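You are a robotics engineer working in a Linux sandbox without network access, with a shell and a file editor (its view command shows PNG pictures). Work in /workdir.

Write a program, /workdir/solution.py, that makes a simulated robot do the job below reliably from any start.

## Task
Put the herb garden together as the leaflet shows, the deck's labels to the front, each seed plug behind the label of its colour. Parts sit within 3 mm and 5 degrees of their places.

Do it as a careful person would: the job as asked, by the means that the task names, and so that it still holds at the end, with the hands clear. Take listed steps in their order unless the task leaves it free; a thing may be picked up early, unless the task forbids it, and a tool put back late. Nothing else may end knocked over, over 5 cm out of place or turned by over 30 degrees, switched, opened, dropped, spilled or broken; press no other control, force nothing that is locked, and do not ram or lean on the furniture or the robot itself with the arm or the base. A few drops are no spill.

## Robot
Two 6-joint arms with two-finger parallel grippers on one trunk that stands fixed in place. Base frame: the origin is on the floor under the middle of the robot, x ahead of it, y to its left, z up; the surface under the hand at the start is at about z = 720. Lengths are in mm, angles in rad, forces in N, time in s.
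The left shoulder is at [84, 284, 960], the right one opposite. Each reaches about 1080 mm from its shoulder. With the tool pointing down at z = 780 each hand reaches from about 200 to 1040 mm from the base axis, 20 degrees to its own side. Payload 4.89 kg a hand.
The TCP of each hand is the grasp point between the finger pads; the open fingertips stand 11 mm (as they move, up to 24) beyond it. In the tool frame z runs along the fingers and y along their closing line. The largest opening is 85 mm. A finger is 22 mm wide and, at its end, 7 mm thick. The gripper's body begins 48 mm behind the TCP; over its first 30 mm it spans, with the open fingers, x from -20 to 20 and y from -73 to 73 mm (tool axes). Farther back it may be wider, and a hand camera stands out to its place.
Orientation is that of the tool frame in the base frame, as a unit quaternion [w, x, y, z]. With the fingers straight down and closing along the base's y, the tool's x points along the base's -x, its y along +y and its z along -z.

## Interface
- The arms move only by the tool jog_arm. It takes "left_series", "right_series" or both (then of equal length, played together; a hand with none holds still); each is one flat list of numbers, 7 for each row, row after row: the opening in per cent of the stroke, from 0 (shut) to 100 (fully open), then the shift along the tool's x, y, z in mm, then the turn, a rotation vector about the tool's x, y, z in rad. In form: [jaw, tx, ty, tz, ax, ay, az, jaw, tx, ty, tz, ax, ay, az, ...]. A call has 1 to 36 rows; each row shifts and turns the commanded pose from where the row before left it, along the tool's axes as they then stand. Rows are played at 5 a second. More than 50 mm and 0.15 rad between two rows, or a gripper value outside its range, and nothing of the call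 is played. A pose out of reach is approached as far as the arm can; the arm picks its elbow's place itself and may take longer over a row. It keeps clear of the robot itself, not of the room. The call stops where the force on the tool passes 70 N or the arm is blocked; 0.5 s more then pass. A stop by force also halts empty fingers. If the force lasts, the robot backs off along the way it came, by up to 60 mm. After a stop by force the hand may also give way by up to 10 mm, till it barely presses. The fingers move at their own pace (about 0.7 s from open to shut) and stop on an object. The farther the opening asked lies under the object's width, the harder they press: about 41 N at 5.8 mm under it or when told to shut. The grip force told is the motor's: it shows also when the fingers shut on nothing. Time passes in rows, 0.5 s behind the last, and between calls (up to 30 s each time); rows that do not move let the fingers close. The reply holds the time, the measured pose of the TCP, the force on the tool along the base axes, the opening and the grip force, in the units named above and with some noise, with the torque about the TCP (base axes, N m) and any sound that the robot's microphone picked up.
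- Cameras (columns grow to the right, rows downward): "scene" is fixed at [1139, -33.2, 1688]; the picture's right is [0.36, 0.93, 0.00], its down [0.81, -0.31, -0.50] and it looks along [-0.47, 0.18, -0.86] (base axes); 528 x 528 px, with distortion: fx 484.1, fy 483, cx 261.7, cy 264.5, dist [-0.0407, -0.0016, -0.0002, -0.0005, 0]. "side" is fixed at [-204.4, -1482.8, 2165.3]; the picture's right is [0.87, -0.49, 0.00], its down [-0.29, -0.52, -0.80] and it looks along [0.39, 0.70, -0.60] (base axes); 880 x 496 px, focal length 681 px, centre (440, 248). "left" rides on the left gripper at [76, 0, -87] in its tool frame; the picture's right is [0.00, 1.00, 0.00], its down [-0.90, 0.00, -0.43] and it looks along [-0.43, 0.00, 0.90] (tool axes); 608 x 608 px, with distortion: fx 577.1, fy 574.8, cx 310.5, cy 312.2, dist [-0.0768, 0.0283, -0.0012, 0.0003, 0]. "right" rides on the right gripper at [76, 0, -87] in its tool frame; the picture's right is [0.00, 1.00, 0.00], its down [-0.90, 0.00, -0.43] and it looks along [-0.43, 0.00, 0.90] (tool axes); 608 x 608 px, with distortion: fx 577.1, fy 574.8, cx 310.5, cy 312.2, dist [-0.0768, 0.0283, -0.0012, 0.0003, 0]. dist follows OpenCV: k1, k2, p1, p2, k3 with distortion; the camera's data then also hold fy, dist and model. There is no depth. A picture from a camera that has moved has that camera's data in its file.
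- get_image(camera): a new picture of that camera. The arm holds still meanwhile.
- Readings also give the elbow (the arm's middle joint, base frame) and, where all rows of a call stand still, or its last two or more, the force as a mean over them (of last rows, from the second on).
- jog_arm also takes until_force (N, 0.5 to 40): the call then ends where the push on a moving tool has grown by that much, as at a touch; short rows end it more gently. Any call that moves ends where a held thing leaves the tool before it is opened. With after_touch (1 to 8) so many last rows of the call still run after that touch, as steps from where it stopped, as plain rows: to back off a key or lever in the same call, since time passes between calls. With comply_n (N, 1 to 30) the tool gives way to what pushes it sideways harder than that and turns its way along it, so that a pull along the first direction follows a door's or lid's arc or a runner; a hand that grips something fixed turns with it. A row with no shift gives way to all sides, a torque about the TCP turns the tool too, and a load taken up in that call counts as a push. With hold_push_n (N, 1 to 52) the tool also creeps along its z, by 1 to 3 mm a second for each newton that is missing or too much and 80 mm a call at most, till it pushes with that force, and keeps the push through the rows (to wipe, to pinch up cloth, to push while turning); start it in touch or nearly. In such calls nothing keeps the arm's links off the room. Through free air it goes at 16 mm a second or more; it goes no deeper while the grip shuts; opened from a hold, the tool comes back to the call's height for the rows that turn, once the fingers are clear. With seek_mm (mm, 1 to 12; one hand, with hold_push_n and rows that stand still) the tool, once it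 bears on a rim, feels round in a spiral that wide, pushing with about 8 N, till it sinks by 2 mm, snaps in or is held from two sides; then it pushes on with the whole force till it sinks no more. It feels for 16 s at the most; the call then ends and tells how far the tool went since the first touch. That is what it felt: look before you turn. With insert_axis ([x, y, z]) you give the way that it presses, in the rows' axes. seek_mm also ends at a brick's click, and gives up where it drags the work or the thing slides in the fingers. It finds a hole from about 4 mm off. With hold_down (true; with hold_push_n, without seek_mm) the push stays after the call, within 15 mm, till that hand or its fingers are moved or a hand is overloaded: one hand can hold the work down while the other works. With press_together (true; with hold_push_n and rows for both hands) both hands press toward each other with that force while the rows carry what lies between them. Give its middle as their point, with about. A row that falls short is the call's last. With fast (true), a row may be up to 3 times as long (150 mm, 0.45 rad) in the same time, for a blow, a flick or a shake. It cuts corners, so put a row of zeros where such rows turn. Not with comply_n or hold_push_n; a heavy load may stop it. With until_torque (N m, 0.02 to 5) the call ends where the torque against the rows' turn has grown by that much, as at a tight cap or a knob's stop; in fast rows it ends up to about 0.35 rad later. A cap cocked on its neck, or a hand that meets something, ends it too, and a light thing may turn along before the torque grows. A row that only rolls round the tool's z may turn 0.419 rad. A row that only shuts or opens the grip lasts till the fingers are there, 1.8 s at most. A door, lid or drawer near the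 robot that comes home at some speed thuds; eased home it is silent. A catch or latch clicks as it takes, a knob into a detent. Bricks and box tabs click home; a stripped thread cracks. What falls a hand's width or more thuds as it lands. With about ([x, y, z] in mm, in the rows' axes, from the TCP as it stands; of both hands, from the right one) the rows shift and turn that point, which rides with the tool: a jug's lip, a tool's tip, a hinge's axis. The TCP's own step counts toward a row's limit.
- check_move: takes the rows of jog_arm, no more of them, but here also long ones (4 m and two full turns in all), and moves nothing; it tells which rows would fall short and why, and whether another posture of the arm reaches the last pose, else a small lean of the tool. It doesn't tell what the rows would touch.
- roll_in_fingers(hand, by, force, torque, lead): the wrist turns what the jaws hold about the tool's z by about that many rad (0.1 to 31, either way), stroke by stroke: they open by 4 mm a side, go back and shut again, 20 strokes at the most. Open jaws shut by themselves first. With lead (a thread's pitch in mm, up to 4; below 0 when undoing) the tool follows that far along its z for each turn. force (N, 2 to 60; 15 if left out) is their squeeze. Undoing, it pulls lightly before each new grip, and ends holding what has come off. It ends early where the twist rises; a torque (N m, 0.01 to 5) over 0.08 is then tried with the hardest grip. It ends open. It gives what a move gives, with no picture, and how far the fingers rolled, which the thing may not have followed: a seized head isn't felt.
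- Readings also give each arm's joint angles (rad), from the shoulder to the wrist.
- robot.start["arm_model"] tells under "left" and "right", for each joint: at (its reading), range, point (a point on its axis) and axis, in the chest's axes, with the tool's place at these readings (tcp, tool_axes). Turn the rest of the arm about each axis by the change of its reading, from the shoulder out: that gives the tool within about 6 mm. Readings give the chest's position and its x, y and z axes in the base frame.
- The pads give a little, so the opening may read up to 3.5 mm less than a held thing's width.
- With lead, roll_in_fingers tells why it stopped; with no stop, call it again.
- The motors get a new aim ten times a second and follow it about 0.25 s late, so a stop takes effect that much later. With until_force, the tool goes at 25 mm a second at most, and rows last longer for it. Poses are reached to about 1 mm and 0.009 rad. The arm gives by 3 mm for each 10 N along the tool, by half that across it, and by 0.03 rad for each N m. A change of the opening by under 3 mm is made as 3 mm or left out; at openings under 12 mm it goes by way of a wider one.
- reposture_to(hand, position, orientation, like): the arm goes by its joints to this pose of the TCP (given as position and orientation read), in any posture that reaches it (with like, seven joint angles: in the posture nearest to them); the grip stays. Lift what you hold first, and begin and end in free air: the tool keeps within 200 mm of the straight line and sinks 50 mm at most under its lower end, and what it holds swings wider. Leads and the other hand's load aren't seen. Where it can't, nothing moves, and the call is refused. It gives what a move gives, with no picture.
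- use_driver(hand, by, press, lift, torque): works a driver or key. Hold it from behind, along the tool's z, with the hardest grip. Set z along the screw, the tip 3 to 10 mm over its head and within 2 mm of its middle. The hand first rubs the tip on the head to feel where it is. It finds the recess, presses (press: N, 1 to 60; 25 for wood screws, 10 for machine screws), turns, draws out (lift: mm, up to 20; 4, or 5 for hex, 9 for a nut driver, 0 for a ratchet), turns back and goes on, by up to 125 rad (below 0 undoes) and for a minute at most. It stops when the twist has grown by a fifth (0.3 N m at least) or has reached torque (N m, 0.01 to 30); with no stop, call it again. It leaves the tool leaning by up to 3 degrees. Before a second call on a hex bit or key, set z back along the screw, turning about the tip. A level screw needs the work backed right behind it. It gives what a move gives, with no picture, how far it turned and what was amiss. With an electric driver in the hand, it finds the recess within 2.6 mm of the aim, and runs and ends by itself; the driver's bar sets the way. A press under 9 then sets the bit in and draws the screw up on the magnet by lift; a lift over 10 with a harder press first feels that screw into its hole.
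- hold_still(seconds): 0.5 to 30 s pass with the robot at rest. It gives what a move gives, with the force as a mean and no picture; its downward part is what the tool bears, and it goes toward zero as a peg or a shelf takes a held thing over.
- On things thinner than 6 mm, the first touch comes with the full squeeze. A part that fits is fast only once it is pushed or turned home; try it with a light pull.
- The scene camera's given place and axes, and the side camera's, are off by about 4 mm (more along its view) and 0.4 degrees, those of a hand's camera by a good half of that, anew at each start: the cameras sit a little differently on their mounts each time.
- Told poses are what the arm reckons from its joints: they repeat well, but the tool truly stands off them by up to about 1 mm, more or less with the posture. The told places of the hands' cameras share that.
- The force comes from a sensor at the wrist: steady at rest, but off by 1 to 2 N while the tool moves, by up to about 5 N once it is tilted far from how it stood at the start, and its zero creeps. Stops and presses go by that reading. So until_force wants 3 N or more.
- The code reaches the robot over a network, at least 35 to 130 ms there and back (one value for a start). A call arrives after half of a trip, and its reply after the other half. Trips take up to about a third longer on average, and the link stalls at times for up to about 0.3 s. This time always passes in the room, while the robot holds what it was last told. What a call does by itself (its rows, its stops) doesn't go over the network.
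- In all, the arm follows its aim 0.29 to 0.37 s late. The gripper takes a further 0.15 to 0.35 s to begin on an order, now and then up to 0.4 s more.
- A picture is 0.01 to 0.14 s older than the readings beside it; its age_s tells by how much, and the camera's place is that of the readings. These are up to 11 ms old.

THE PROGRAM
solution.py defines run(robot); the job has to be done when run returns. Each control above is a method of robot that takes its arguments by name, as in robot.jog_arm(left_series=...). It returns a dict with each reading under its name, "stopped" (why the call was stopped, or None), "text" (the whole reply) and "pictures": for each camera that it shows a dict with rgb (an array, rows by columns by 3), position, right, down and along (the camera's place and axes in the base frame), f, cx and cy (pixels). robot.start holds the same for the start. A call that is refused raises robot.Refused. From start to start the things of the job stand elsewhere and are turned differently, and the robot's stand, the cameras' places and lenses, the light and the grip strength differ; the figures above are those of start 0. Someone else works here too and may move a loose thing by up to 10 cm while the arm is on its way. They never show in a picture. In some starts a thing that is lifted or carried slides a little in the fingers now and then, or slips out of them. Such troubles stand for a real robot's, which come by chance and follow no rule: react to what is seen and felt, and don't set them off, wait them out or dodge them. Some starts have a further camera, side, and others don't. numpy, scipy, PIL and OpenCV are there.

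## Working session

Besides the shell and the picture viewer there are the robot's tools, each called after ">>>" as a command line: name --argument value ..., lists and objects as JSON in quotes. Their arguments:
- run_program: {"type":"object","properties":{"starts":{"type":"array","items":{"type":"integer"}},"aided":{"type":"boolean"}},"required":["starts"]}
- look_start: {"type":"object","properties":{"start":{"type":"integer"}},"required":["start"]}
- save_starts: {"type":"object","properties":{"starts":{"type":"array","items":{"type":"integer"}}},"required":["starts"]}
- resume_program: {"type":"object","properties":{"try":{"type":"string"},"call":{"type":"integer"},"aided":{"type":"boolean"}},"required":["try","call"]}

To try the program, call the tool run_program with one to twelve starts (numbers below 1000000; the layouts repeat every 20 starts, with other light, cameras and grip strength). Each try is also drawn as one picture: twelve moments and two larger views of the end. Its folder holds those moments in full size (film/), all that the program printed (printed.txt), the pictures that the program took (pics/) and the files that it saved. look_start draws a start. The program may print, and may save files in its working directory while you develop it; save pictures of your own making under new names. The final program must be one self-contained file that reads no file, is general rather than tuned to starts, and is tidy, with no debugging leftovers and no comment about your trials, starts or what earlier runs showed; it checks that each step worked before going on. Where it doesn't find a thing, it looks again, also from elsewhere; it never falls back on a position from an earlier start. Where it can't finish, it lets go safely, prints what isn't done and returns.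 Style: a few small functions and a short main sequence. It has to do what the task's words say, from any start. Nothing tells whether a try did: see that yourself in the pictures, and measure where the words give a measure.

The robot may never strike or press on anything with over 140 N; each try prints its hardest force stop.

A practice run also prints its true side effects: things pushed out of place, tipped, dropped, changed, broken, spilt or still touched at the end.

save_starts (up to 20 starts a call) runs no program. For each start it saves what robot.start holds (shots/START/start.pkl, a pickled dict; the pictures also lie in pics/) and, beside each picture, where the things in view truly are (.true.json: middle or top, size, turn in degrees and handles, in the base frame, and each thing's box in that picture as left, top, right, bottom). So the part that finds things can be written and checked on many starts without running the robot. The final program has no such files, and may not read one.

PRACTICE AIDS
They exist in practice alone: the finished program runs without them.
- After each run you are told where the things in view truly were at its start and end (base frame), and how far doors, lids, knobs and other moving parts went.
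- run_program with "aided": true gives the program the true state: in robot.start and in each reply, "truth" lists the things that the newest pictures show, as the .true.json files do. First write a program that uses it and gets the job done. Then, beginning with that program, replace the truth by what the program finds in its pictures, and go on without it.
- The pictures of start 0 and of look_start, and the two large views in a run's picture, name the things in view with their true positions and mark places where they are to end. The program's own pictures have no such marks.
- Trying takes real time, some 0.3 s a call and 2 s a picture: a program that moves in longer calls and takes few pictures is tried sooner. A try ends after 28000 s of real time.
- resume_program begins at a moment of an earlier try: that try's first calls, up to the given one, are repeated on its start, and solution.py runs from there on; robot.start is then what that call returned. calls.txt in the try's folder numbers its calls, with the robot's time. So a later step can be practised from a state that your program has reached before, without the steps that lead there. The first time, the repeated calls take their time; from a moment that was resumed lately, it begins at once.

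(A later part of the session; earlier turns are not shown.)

```bash
cd /workdir; cat src/c_vision.py src/e_bench.py
```

```text
# ---------------------------------------------------------------- pictures

def hull_of(pixels):
    """Indices of the corners of the convex hull, clockwise as the picture is seen."""
    return cv2.convexHull(np.float32(pixels), returnPoints=False).ravel()


def sample(image, pixels):
    pixels = np.float32(pixels)
    return cv2.remap(image, np.atleast_2d(pixels[..., 0]), np.atleast_2d(pixels[..., 1]),
                     cv2.INTER_LINEAR).reshape(pixels.shape[:-1])


class View:
    """A picture of a hand camera, with the pose of that camera, which may put things off by slop pixels."""

    def __init__(self, picture):
        self.lens = [picture[key] for key in ("f", "cx", "cy")] + [picture.get("fy", picture["f"])]
        self.distortion = picture.get("dist", np.zeros(5))
        axes = np.array([picture[key] for key in ("right", "down", "along")]).T
        self.told = shift(*picture["position"])
        self.told[:3, :3] = Rotation.from_matrix(axes).as_matrix()
        self.pose, self.slop = self.told, 2
        self.rgb = cv2.GaussianBlur(np.float32(picture["rgb"]), (0, 0), 0.8)
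        self.clear = np.ones(self.rgb.shape[:2], np.float32)
        self.channels = {}

    def flat(self, points):
        """Where points lie in the plane one unit before the lens."""
        local = apply(inverse(self.pose), points)
        return local[..., :2] / np.maximum(local[..., 2:], 5)

    def project(self, points):
        x, y = np.moveaxis(self.flat(points), -1, 0)
        fx, cx, cy, fy = self.lens
        k1, k2, p1, p2, k3 = self.distortion
        r = np.minimum(x * x + y * y, 1)
        gain = 1 + r * (k1 + r * (k2 + r * k3)) + np.clip(2 * p1 * y + 2 * p2 * x, -0.1, 0.1)
        return np.stack([(x * gain + p2 * r) * fx + cx - 0.5, (y * gain + p1 * r) * fy + cy - 0.5], -1)

    def channel(self, name):
        """How far each pixel has this look: about 1 higher on the thing than on the table."""
        if name not in self.channels:
            red, green, blue = np.moveaxis(np.log(self.rgb + 8), -1, 0)
            a, b = red - green - WOOD[0], green - blue - WOOD[1]
            if name in HUES:
                hue = (a + 1j * b) / complex(*HUES[name])
                image = np.clip(hue.real, 0, 1.2) * np.clip(2.5 - 6 * abs(np.angle(hue)), 0, 1)
            else:
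                ka, kb, klight = LOOKS[name]
                image = ka * a + kb * b + klight * np.log(self.rgb.mean(-1) / self.rgb.mean() + 0.4)
            self.channels[name] = np.float32(image)
        return self.channels[name]

    def outline(self, points, gap=3):
        """Points along the outline of a convex piece, and the outward normals in the picture."""
        corners = points[hull_of(self.flat(points) * 1000)]
        corners = np.vstack([corners, corners[:1]])
        way = np.r_[0, np.cumsum(norm(np.diff(corners, axis=0), axis=1))]
        pixel = norm(corners - place_of(self.pose), axis=1).min() / self.lens[0]
        count = int(np.clip(way[-1] / pixel / gap, 16, 240))
        at = (np.arange(count) + 0.5) * way[-1] / count
        here, behind, ahead = (np.stack([np.interp(at + d, way, c) for c in corners.T], 1) for d in (0, -0.2, 0.2))
        normals = (self.project(ahead) - self.project(behind)) @ [[0, -1], [1, 0]]
        return here, normals / (norm(normals, axis=1, keepdims=True) + 1e-9)

    def silhouette(self, pieces, grow=0):
        """The pixels that these convex pieces cover."""
        mask = np.zeros(self.clear.shape, np.uint8)
        for points in pieces:
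            polygon = np.int32(np.clip(self.project(self.outline(points, 8)[0]), -9000, 9000).round())
            cv2.fillPoly(mask, [polygon], 1)
        disc = cv2.getStructuringElement(cv2.MORPH_ELLIPSE, (2 * abs(grow) + 1,) * 2)
        return np.float32(cv2.dilate(mask, disc) if grow > 0 else cv2.erode(mask, disc))

    def hide(self, pieces, grow=5):
        self.clear = self.clear * (1 - self.silhouette(pieces, grow))


Edges = namedtuple("Edges", "points pixels normals strength piece")


def find_edges(view, shape, pose, reach):
    """Follow the outlines of a shape and take the best edge within reach of each point."""
    placed = [apply(pose, piece.points) for piece in shape]
    offsets = np.arange(-reach - 3, reach + 4)
    found = []
    for index, piece in enumerate(shape):
        if piece.look is None:
            continue
        points, normals = view.outline(placed[index])
        pixels = view.project(points)
        lines = pixels[:, None] + offsets[:, None] * normals[:, None]
        clear = sample(view.clear, lines) > 0.99
        keep = clear[:, reach:reach + 7].all(1)
        for other in piece.behind if keep.any() else ():
            probes = lines[:, [reach + 5] if shape[other].look == piece.look else [reach, reach + 5]]
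            keep &= sample(view.silhouette([placed[other]]), probes).max(1) < 0.5
        along = normals[:, None] @ [[0, 1], [-1, 0]]
        profile = sum(sample(view.channel(piece.look), lines + d * along) for d in (-1, 0, 1)) / 3
        step = (profile[:, :-4] + profile[:, 1:-3] - profile[:, 3:-1] - profile[:, 4:]) / 1.5
        step = abs(step) if piece.look == "shiny" else step
        before, here, after = step[:, :-2], step[:, 1:-1], step[:, 2:]
        peaks = (here >= before) & (here > after) & clear[:, :-6] & clear[:, 6:]
        merit = peaks * np.clip(here, 0, 0.6) * (1 - 0.5 * abs(offsets[3:-3]) / reach)
        best = np.arange(len(points)), merit.argmax(1)
        bend = np.maximum(2 * here[best] - before[best] - after[best], 1e-6)
        offset = offsets[3:-3][best[1]] + np.clip((after[best] - before[best]) / bend / 2, -0.5, 0.5)
        columns = (apply(inverse(pose), points), pixels + offset[:, None] * normals, normals,
                   np.clip((here * peaks)[best] / 0.15 - 1, 0, 1), np.full(len(points), index))
        found.append([column[keep] for column in columns])
    return Edges(*map(np.concatenate, zip(*found)))


def misfit(view, edges, pose):
    """By how many pixels the outline of a shape at this pose misses each edge."""
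    return ((view.project(apply(pose, edges.points)) - edges.pixels) * edges.normals).sum(1)


def solve(errors, weights, spread, scale, start):
    """Robust least squares over the unknowns whose spread is not zero."""
    spread, unknown = np.array(spread, float), np.array(start, float)
    free = np.flatnonzero(spread)
    for _ in range(4):
        error = errors(unknown)
        slope = np.array([errors(unknown + 0.01 * unit) - error for unit in np.eye(len(spread))[free]]) / 0.01
        weighted = slope * weights / (1 + (error / scale) ** 2) ** 2 / 4
        prior = spread[free] ** -2.0
        unknown[free] -= np.linalg.solve(weighted @ slope.T + np.diag(prior), weighted @ error + prior * unknown[free])
    return unknown


Fit = namedtuple("Fit", "pose score count")


def fit(views, shape, pose, spread, reach, frame=None):
    """Move a shape until its outlines lie on the pictures' edges.

    spread tells how far it may shift along and turn about the axes of frame.
    The score is the share of the visible outline that an edge bears out.
    """
    frame = shift(*place_of(pose)) if frame is None else frame
    local = inverse(frame) @ pose
    step, slop = np.zeros(6), views[0].slop

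    def errors(step):
        moved = frame @ nudge(step) @ local
        return np.concatenate([misfit(view, edge, moved) for view, edge in zip(views, edges)])

    for span in (reach, reach, max(reach // 2, slop + 1), slop + 1):
        edges = [find_edges(view, shape, frame @ nudge(step) @ local, span) for view in views]
        strength = np.concatenate([edge.strength for edge in edges] + [[]])
        if strength.sum() < 8:
            return Fit(pose, 0.0, len(strength))
        step = solve(errors, strength, spread, 0.6 * span, step)
    piece = np.concatenate([edge.piece for edge in edges])
    score = np.average(strength * (abs(errors(step)) < slop), weights=1 / (np.bincount(piece)[piece] + 20))
    return Fit(frame @ nudge(step) @ local, score, len(strength))


def slopes(views, look, grid):
    """The edges of a look on a level grid, as complex numbers of size 1 at most, and where it is seen."""
    total, weight = np.zeros(grid.shape[:2], complex), np.zeros(grid.shape[:2])
    for view in views:
        pixels = view.project(grid)
        seen = cv2.erode(np.uint8(sample(view.clear, pixels) > 0.99), np.ones((5, 5)))
        image = cv2.blur(sample(cv2.blur(view.channel(look), (3, 3)), pixels), (3, 3))
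        slope = (cv2.Sobel(image, -1, 0, 1) + 1j * cv2.Sobel(image, -1, 1, 0)) / 2
        total += seen * slope / np.maximum(abs(slope), 0.45)
        weight += seen
    return np.complex64(total / np.maximum(weight, 1)), np.float32(weight > 0)


def level_grid(area, cell, height):
    x, y = np.meshgrid(*(np.arange(a, b, np.copysign(cell, b - a)) for a, b in area), indexing="ij")
    return np.stack([x, y, np.full(x.shape, height)], -1)


def footprint(points, gap):
    """Points round a convex piece as seen from above, as complex numbers."""
    corners = points[hull_of(points[:, :2]), :2] @ [1, 1j]
    corners = np.r_[corners, corners[0]]
    way = np.r_[0, np.cumsum(abs(np.diff(corners)))]
    return np.interp(np.linspace(0, way[-1], int(way[-1] / gap) + 4, endpoint=False), way, corners)


def guesses(views, kind, rest, area, count):
    """Likely poses of things that rest in an area, found by sliding their outline from above over the pictures."""
    shape = kind.marks if upright(rest) else kind.fallen[:1] if kind.long else kind.fallen
    pieces = [(piece.look, apply(rest, piece.points)) for piece in shape if piece.look]
    radius = max(norm(points[:, :2], axis=1).max() for _, points in pieces)
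    cell = max(2.5, radius / 40)
    grid = level_grid(area, cell, 0)
    size = [fft.next_fast_len(length + 42) for length in grid.shape[:2]]
    layers = []
    for look, points in pieces:
        maps = slopes(views, look, grid + (0, 0, (points[:, 2].max() + points[:, 2].mean()) / 2))
        layers.append((footprint(points, cell / 2), *(fft.fft2(layer, size) for layer in maps)))
    best, best_yaw = -1.0, 0.0
    for yaw in np.arange(0, 360 if lying(rest) else kind.period or 1, min(800 / radius, 30)):
        sums, length = 0, 0
        for ring, slope, seen in layers:
            ring = ring * np.exp(1j * np.radians(yaw)) / cell
            inward, cells = np.zeros(size, np.complex64), tuple(np.int32(np.round([ring.real, ring.imag])))
            np.add.at(inward, cells, 1j * (np.roll(ring, -1) - np.roll(ring, 1)))
            along = fft.fft2(abs(inward)).conj()
            sums = sums + np.array([slope * fft.fft2(inward).conj(), slope * along, seen * along])
            length += abs(inward).sum()
        match, one_sided, shown = fft.ifft2(sums)[:, :grid.shape[0], :grid.shape[1]]
        merit = (match.real - 0.7 * abs(one_sided)) / (shown.real + 0.6 * length)
        best, best_yaw = np.maximum(best, merit), np.where(merit > best, yaw, best_yaw)
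    peaks = np.argwhere((best == cv2.dilate(best, np.ones((11, 11)))) & (best > 0.15))
    return [shift(*grid[i, j]) @ turn(z=best_yaw[i, j] + spin) @ rest
            for i, j in sorted(peaks, key=lambda peak: -best[tuple(peak)])[:count]
            for spin in range(0, 360, 90 if lying(rest) else 360)]


def detect(views, kind, area, count=1, hints=(), least=0.55):
    """The poses of up to so many things of a kind in an area. Where too few stand, fallen ones are sought."""
    def settle(pose):
        shape = kind.shape if upright(pose) else kind.fallen
        return fit(views, shape, pose, kind.play(pose), 24 if kind.period or lying(pose) else 12)

    fits = [settle(pose) for pose in hints]
    for rest in kind.rests:
        fits += [settle(guess) for guess in guesses(views, kind, rest, area, 2 * count + 5)]
        best = []
        for found in sorted(fits, key=lambda found: -found.score - 0.1 * upright(found.pose)):
            middle = kind.middle(found.pose)
            apart = all(norm(middle - kind.middle(other.pose)) > 24 for other in best)
            inside = all(low < at < high for at, (low, high) in zip(middle, area))
            if found.score > least and found.count > 15 + 1.1 * kind.size and apart and inside:
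                best.append(found)
        if sum(found.score > 0.87 for found in best) >= count:
            break
    log("detect", kind.name, np.array([f.score for f in best])[:count + 2], np.array([f.pose[2, 2] for f in best])[:count + 2])
    return [found.pose for found in best[:count]]


def border(views, look, area, height, axis):
    """Where the wood of the table first gives way to a look, going through an area along an axis."""
    slope, seen = slopes(views, look, level_grid(area, 3, height))
    share = (slope.real, slope.imag)[axis].sum(1 - axis) / (seen.sum(1 - axis) + 20)
    steps = np.r_[(share[:-1] > 0.25) & (share[:-1] > share[1:]), True]
    return np.linspace(*area[axis], len(steps))[steps.argmax()]


# ---------------------------------------------------------------- the table and what is on it

class Thing:
    """A part and where it is. Once it is fitted, home is its pose on the tank."""

    def __init__(self, kind, pose, home=None):
        self.kind, self.pose, self.home = kind, pose, home

    def pieces(self):
        return [apply(self.pose, piece.points) for piece in self.kind.shape]

    def surface(self):
        """Points on the walls of upright prisms round its pieces."""
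        return np.vstack([np.c_[ring.real, ring.imag, np.full(len(ring), z)]
                          for points in self.pieces() for ring in [footprint(points, 5)]
                          for z in np.arange(points[:, 2].max(), points[:, 2].min() - 1, -12)])


class Bench:
    """Both hands and all that is known of the table."""

    def __init__(self, robot):
        self.hands = self.left, self.right = Hand(robot, "left"), Hand(robot, "right")
        self.tank = Thing(TANK, np.eye(4), home=np.eye(4))
        self.things = [self.tank]
        self.ready = False
        self.asides = cycle([(0, 0, 0), (30, -40, 0), (-40, -20, -20), (50, 10, -40), (0, -70, 20)])
        self.near, self.back, self.edge, self.wall = 200, 1100, -750, 900

    def loose(self, kind):
        return [thing for thing in self.things if thing.kind is kind and thing.home is None]

    def fitted(self):
        """The tank and what is on it."""
        return [thing for thing in self.things if thing.home is not None]

    def forget(self, thing):
        self.things.remove(thing)
        raise Trouble(f"the {thing.kind.name} is no longer where it was")

    def set_tank(self, pose):
        for thing in self.fitted():
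            thing.pose = pose @ thing.home

    def obstacles(self, *but):
        leaflets = box([self.back + 30], np.arange(-700, 800, 10), np.arange(TABLE + 50, TABLE + 290, 20))
        sill = box(np.arange(200, 1100, 10), (self.wall + 5, self.wall + 30), [TABLE + 35])
        return np.vstack([leaflets, sill] + [thing.surface() for thing in self.things if thing not in but])

    def travel(self, hand, goal, exact=True):
        """Go to a pose, over whatever stands on the way, with the other arm drawn back."""
        for other in self.hands:
            if other is not hand and goal is not hand.rest and norm(place_of(other.pose - other.rest)) > 30:
                self.travel(other, other.rest)
        boxes = finger_boxes(hand.width) + finger_boxes(max(hand.jaw, hand.width))
        boxes += [apply(hand.hold, hand.load.kind.points)] if hand.load else []
        points = self.obstacles(hand.load)
        while not exact and hand.room(goal, boxes, points) < 20:
            goal = raised(goal, 10)
        for level in np.arange(min(hand.pose[2, 3], goal[2, 3]), TABLE + 520, 20):
            route = hand.route(*(raised(pose, max(level - pose[2, 3], 0)) for pose in (hand.pose, goal)), self.wall)
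            if all(hand.room(pose, boxes, points) > 25 for pose in hand.way(route, 20)):
                break
        log(*["DETOUR"] * (len(route) > 2))
        hand.go(*route, goal)

    def look_from(self, hand, pose):
        """Take a picture from a pose, or from as far above it as there is room."""
        self.travel(hand, pose, exact=False)
        return hand.look()

    def overview(self):
        """Pictures of the whole table, by hand, from other places each time. Once it is known, also behind the tank."""
        views, aside = {}, shift(*next(self.asides))
        for hand, outer, roll, inner in ((self.right, -330, 0, -20), (self.left, 340, 14, 150)):
            hand.jaw = 85
            stations = ((450, outer, -25, roll), (560, outer, -5, roll), (560, inner, -5, 0), (450, inner, -25, 0))
            cameras = [aside @ shift(x, y, 1275) @ pointing(0, pitch, lean) for x, y, pitch, lean in stations]
            poses = [camera @ shift(-76, 0, 87) for camera in cameras]
            if self.ready:
                behind = place_of(self.tank.pose) + (80, 90 * hand.sign, 0)
                poses += [pose for pitch in (-25, -15, -5) for pose in [camera_over(behind, 380, 0, pitch)]
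                          if hand.slack(pose, self.wall) > 10][:1]
            views[hand] = [self.look_from(hand, pose) for pose in poses]
        return views

    def note(self, views, kind, poses):
        """Note things of a kind at these poses, and blank them out of the pictures."""
        found = [Thing(kind, pose) for pose in poses]
        for view, thing in product(views, found):
            view.hide(thing.pieces(), 3)
        self.things += found
        return found

    def find_tank(self, views):
        poses = detect(views, TANK, ((200, 1100), (-700, 900)), hints=[self.tank.pose] * self.ready)
        if poses:
            self.set_tank(poses[0] @ turn(z=180 * (poses[0][:3, 0] @ self.tank.pose[:3, 0] < 0)))
        elif len(self.fitted()) == 1:
            raise Trouble("the tank is not to be seen")

    def find_borders(self, views):
        """Find where the table is bounded by the window sill and by its edges."""
        self.wall = border(views, "grey", ((330, self.tank.pose[0, 3] + 50), (450, 900)), TABLE + 37, 1)
        self.edge = border(views, "warm", ((350, 650), (-300, -750)), TABLE, 1)
        self.near = border(views, "warm", ((320, 200), (340, 480)), TABLE, 0)
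        log("borders", self.back, self.wall, self.edge, self.near)

    def take_stock(self, views, kinds, slop):
        """Find the tank and one loose thing for each of these kinds and, the first time, the table's borders."""
        def find(kind, count):
            area = (self.near, self.back + 20), (self.edge, self.wall)
            hints = [thing.pose for thing in known if thing.kind is kind and thing.home is None]
            return self.note(views, kind, detect(views, kind, area, count, hints) if count > 0 else [])

        views, known = [copy(view) for view in views], self.things
        for view in views:
            view.slop = slop
        self.find_tank(views)
        self.things = self.fitted()
        for view, thing in product(views, self.things):
            view.hide(thing.pieces(), 3)
        if not self.ready:
            x, y, _ = place_of(self.tank.pose)
            self.back = border(views, "grey", ((x + 100, 1100), (y - 300, y + 300)), TABLE, 0)
        for kind in (DECK, LAMP):
            find(kind, kinds.count(kind))
        if not self.ready:
            self.find_borders(views)
        for stand in find(STAND, 1):
            fits = [fit(views, POST.shape, stand.pose @ shift(x, 0, 4.5), (3, 3, 0, 0, 0, 0), 6) for x in (-30, 30)]
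            log("posts", np.array([(post.score, post.count) for post in fits]).ravel())
            self.note(views, POST, [found.pose for found in fits if found.score > 0.4])
        for kind in (POT, *PLUGS.values(), POST, DOME):
            find(kind, kinds.count(kind) - len(self.loose(kind)))

    def calibrate(self, hand, views):
        """Find how the camera truly sits on a hand, from the tank's post holes seen from many sides."""
        rounds = [[camera_over(apply(self.tank.pose, (x, 0, 70)), distance, yaw)
                   for yaw, distance in ((-60, 280), (-60, 160), (0, 160), (60, 160), (60, 280))] for x in SOCKETS]
        points, fingers = self.obstacles(), finger_boxes(85)
        stations = max(rounds, key=lambda poses: sum(min(hand.slack(pose, self.wall), 40) * 3
                                                     + min(hand.room(pose, fingers, points), 40) for pose in poses))
        views = views + [self.look_from(hand, pose) for pose in stations if hand.slack(pose, self.wall) > 0]
        edges = [find_edges(view, HOLES, fit([view], HOLES, self.tank.pose, (10, 10, 3, 0, 0, 2), 24).pose, 3)
                 for view in views]
        strength = np.concatenate([edge.strength for edge in edges])

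        def errors(unknown):
            for view in views:
                view.pose = view.told @ nudge(unknown[:6])
            return np.concatenate([misfit(view, edge, self.tank.pose @ nudge(unknown[6:]))
                                   for view, edge in zip(views, edges)])

        unknown = np.zeros(12)
        for scale in (20, 3, 1):
            unknown = solve(errors, strength, (3, 3, 3, 0.5, 0.5, 0.5, 9, 9, 0, 0, 0, 5), scale, unknown)
        log("calibrate", hand.side, unknown, np.mean(strength * (abs(errors(unknown)) < 2)), len(views))
        if np.mean(strength * (abs(errors(unknown)) < 2)) < 0.6:
            raise Trouble("the tank is not where it was seen")
        hand.mount = nudge(unknown[:6])
        self.tank.pose = self.tank.pose @ nudge(unknown[6:])

    def find_front(self):
        """The tank's front is the side with the gauge."""
        pose = self.tank.pose @ turn(z=180 * (yaw_of(self.tank.pose) > 0))
        gauge = apply(pose, GAUGE[0].points.mean(0))
        views = [self.look_from(self.right, camera_over(gauge, 280, 0, pitch)) for pitch in (0, 20)]
        score = max(fit([view], GAUGE, pose, (2, 2, 0, 0, 0, 0), 6).score for view in views)
        log("front", score)
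        self.set_tank(pose @ turn(z=180 * (score < 0.4)))

    def survey(self, kinds):
        """Look the table over for these kinds. The first time, also true up the cameras and find the tank's front."""
        views = self.overview()
        if not self.ready:
            self.take_stock(views[self.left] + views[self.right], [DECK, LAMP], slop=8)
            for hand in self.hands:
                self.calibrate(hand, views[hand])
            self.find_front()
        self.take_stock(views[self.left] + views[self.right], kinds, slop=3)
        self.ready = True
```

```bash
cd /workdir; ls runs/027_start206 runs/027_start206/pics runs/027_start206/film | head -120; cat runs/027_start206/printed.txt; head -c 6000 runs/027_start206/calls.txt
```

```text
runs/027_start206:
calls.txt
film
film.png
pics
printed.txt
solution.py

runs/027_start206/film:
00_0s.png
01_18s.png
02_47s.png
03_67s.png
04_95s.png
05_114s.png
06_144s.png
07_172s.png
08_223s.png
09_267s.png
10_339s.png
11_394s.png

runs/027_start206/pics:
000_left.json
000_left.png
000_right.json
000_right.png
000_scene.json
000_scene.png
000_side.json
000_side.png
004_right.json
004_right.png
006_right.json
006_right.png
009_right.json
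009_right.png
011_right.json
011_right.png
015_left.json
015_left.png
017_left.json
017_left.png
020_left.json
020_left.png
022_left.json
022_left.png
025_left.json
025_left.png
027_left.json
027_left.png
030_left.json
030_left.png
032_left.json
032_left.png
035_left.json
035_left.png
039_right.json
039_right.png
041_right.json
041_right.png
044_right.json
044_right.png
046_right.json
046_right.png
049_right.json
049_right.png
051_right.json
051_right.png
054_right.json
054_right.png
058_left.json
058_left.png
063_left.json
063_left.png
067_left.json
067_left.png
070_left.json
070_left.png
072_left.json
072_left.png
074_left.json
074_left.png
077_left.json
077_left.png
079_left.json
079_left.png
081_left.json
081_left.png
084_left.json
084_left.png
086_left.json
086_left.png
088_left.json
088_left.png
096_left.json
096_left.png
109_right.json
109_right.png
112_right.json
112_right.png
114_right.json
114_right.png
116_right.json
116_right.png
119_right.json
119_right.png
122_left.json
122_left.png
125_left.json
125_left.png
127_left.json
127_left.png
129_left.json
129_left.png
131_left.json
131_left.png
140_right.json
140_right.png
142_right.json
Trouble: the fingers have missed the deck
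Trouble: no deck is to be seen
Trouble: no deck is to be seen
Trouble: no deck is to be seen
Trouble: no deck is to be seen
Trouble: no deck is to be seen
Not fitted: deck, pot, pot, pot, pot, pot, green plug, purple plug, yellow plug, orange plug, blue plug, dome, dome, dome, dome, dome, post, post, lamp
1 3.7 s jog_arm
2 6.6 s jog_arm
3 6.7 s get_image
4 9.0 s jog_arm
5 9.1 s get_image
6 12.0 s jog_arm
7 12.1 s get_image
8 14.4 s jog_arm
9 14.4 s get_image
10 18.2 s jog_arm
11 20.7 s jog_arm
12 20.7 s get_image
13 23.1 s jog_arm
14 23.1 s get_image
15 25.6 s jog_arm
16 25.7 s get_image
17 28.0 s jog_arm
18 28.1 s get_image
19 36.5 s jog_arm
20 36.6 s get_image
21 38.7 s jog_arm
22 38.8 s get_image
23 41.9 s jog_arm
24 42.0 s get_image
25 45.1 s jog_arm
26 45.2 s get_image
27 47.3 s jog_arm
28 47.4 s get_image
29 51.3 s jog_arm
30 56.3 s jog_arm
31 56.3 s get_image
32 58.5 s jog_arm
33 58.5 s get_image
34 61.6 s jog_arm
35 61.7 s get_image
36 64.8 s jog_arm
37 64.9 s get_image
38 67.0 s jog_arm
39 67.1 s get_image
40 70.5 s jog_arm
41 70.5 s get_image
42 72.7 s jog_arm
43 72.7 s get_image
44 82.6 s jog_arm
45 86.7 s jog_arm
46 86.8 s get_image
47 89.3 s jog_arm
48 91.5 s jog_arm
49 93.2 s jog_arm
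50 93.3 s get_image
51 95.0 s jog_arm
52 96.9 s jog_arm
53 97.0 s get_image
54 100.8 s jog_arm
55 100.9 s get_image
56 103.8 s jog_arm
57 103.8 s get_image
58 105.9 s jog_arm
59 105.9 s get_image
60 107.8 s jog_arm
61 107.8 s get_image
62 110.0 s jog_arm
63 110.1 s get_image
64 112.3 s jog_arm
65 112.3 s get_image
66 114.2 s jog_arm
67 114.2 s get_image
68 116.0 s jog_arm
69 116.1 s get_image
70 117.9 s jog_arm
71 118.0 s get_image
72 120.0 s jog_arm
73 121.3 s jog_arm
74 123.0 s jog_arm
75 124.7 s jog_arm
76 128.6 s jog_arm
77 128.7 s get_image
78 132.6 s jog_arm
79 134.7 s jog_arm
80 136.4 s jog_arm
81 138.1 s jog_arm
82 139.4 s jog_arm
83 141.1 s jog_arm
84 142.8 s jog_arm
85 144.1 s jog_arm
86 148.4 s jog_arm
87 151.1 s jog_arm
88 151.2 s get_image
89 153.5 s jog_arm
90 153.6 s get_image
91 156.5 s jog_arm
92 156.6 s get_image
93 158.9 s jog_arm
94 159.0 s get_image
95 161.7 s jog_arm
96 161.8 s get_image
97 165.9 s jog_arm
98 169.6 s jog_arm
99 169.7 s get_image
100 172.0 s jog_arm
101 172.1 s get_image
102 174.6 s jog_arm
103 174.7 s get_image
104 177.0 s jog_arm
105 177.1 s get_image
106 180.0 s jog_arm
107 180.1 s get_image
108 189.8 s jog_arm
109 191.1 s jog_arm
110 192.8 s jog_arm
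111 194.1 s jog_arm
112 198.4 s jog_arm
113 200.8 s jog_arm
114 200.9 s get_image
115 203.2 s jog_arm
116 203.3 s get_image
117 206.3 s jog_arm
118 206.3 s get_image
119 208.7 s jog_arm
120 208.7 s get_image
121 211.7 s jog_arm
122 211.7 s get_image
123 215.9 s jog_arm
124 218.4 s jog_arm
125 218.4 s get_image
126 220.8 s jog_arm
127 220.8 s get_image
128 223.4 s jog_arm
129 223.4 s get_image
130 225.8 s jog_arm
131 225.8 s get_image
132 229.0 s jog_arm
133 229.1 s get_image
134 238.6 s jog_arm
135 239.9 s jog_arm
136 241.6 s jog_arm
137 243.0 s jog_arm
138 247.3 s jog_arm
139 250.0 s jog_arm
140 250.1 s get_image
141 252.4 s jog_arm
142 252.4 s get_image
143 255.4 s jog_arm
144 255.5 s get_image
145 257.8 s jog_arm
146 257.9 s get_image
147 260.4 s jog_arm
148 260.5 s get_image
149 264.6 s jog_arm
150 267.3 s jog_arm
151 267.4 s get_image
152 269.7 s jog_arm
153 269.8 s get_image
154 272.3 s jog_arm
155 272.4 s get_image
156 274.7 s jog_arm
157 274.8 s get_image
158 277.5 s jog_arm
159 277.6 s get_image
160 286.8 s jog_arm
161 288.1 s jog_arm
162 289.7 s jog_arm
163 291.0 s jog_arm
164 295.3 s jog_arm
165 297.8 s jog_arm
166 297.9 s get_image
167 300.2 s jog_arm
168 300.3 s get_image
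169 303.2 s jog_arm
170 303.3 s get_image
171 305.6 s jog_arm
172 305.7 s get_image
173 308.8 s jog_arm
174 308.8 s get_image
175 313.0 s jog_arm
176 315.7 s jog_arm
177 315.8 s get_image
178 318.1 s jog_arm
179 318.1 s get_image
180 320.7 s jog_arm
181 320.8 s get_image
182 323.1 s jog_arm
183 323.1 s get_image
184 326.1 s jog_arm
185 326.2 s get_image
186 336.0 s jog_arm
187 337.3 s jog_arm
188 338.9 s jog_arm
189 340.2 s jog_arm
190 344.5 s jog_arm
191 347.0 s jog_arm
192 347.1 s get_image
193 349.4 s jog_arm
194 349.5 s get_image
195 352.4 s jog_arm
196 352.5 s get_image
197 354.8 s jog_arm
198 354.9 s get_image
199 357.6 s jog_arm
200 357.7 s get_image
201 361.9 s jog_arm
202 364.4 s jog_arm
203 364.4 s get_image
204 366.8 s jog_arm
205 366.8 s get_image
206 369.4 s jog_arm
207 369.4 s get_image
208 371.7 s jog_arm
209 371.8 s get_image
210 374.8 s jog_arm
211 374.8 s get_image
212 383.9 s jog_arm
213 385.2 s jog_arm
214 386.9 s jog_arm
215 388.1 s jog_arm
216 392.4 s jog_arm
217 394.1 s jog_arm
```

```bash
cd /workdir; cat mont.py; python3 mont.py v/a.png 4 0.7 runs/027_start206/pics/0{58,63,67,70,72,74,77,79,81,84,86,88}_left.png; python3 mont.py v/b.png 2 1 runs/027_start206/pics/096_left.png runs/027_start206/pics/088_left.png
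```

```text
import sys,cv2,numpy as np
def mont(out,files,cols=3,scale=1.0,rot=True):
    ims=[]
    for f in files:
        im=cv2.imread(f) if isinstance(f,str) else f
        if rot: im=im[::-1,::-1].copy()
        im=cv2.resize(im,None,fx=scale,fy=scale,interpolation=cv2.INTER_CUBIC if scale>=1 else cv2.INTER_AREA)
        if isinstance(f,str): cv2.putText(im,f.split('/')[-1][:-4],(3,14),0,0.5,(0,255,255),1)
        ims.append(im)
    h=max(i.shape[0] for i in ims); w=max(i.shape[1] for i in ims)
    ims=[cv2.copyMakeBorder(i,0,h-i.shape[0],0,w-i.shape[1],0) for i in ims]
    while len(ims)%cols: ims.append(ims[0]*0)
    cv2.imwrite(out,np.vstack([np.hstack(ims[i:i+cols]) for i in range(0,len(ims),cols)]))
if __name__=='__main__':
    mont(sys.argv[1],sys.argv[4:],int(sys.argv[2]),float(sys.argv[3]))
```

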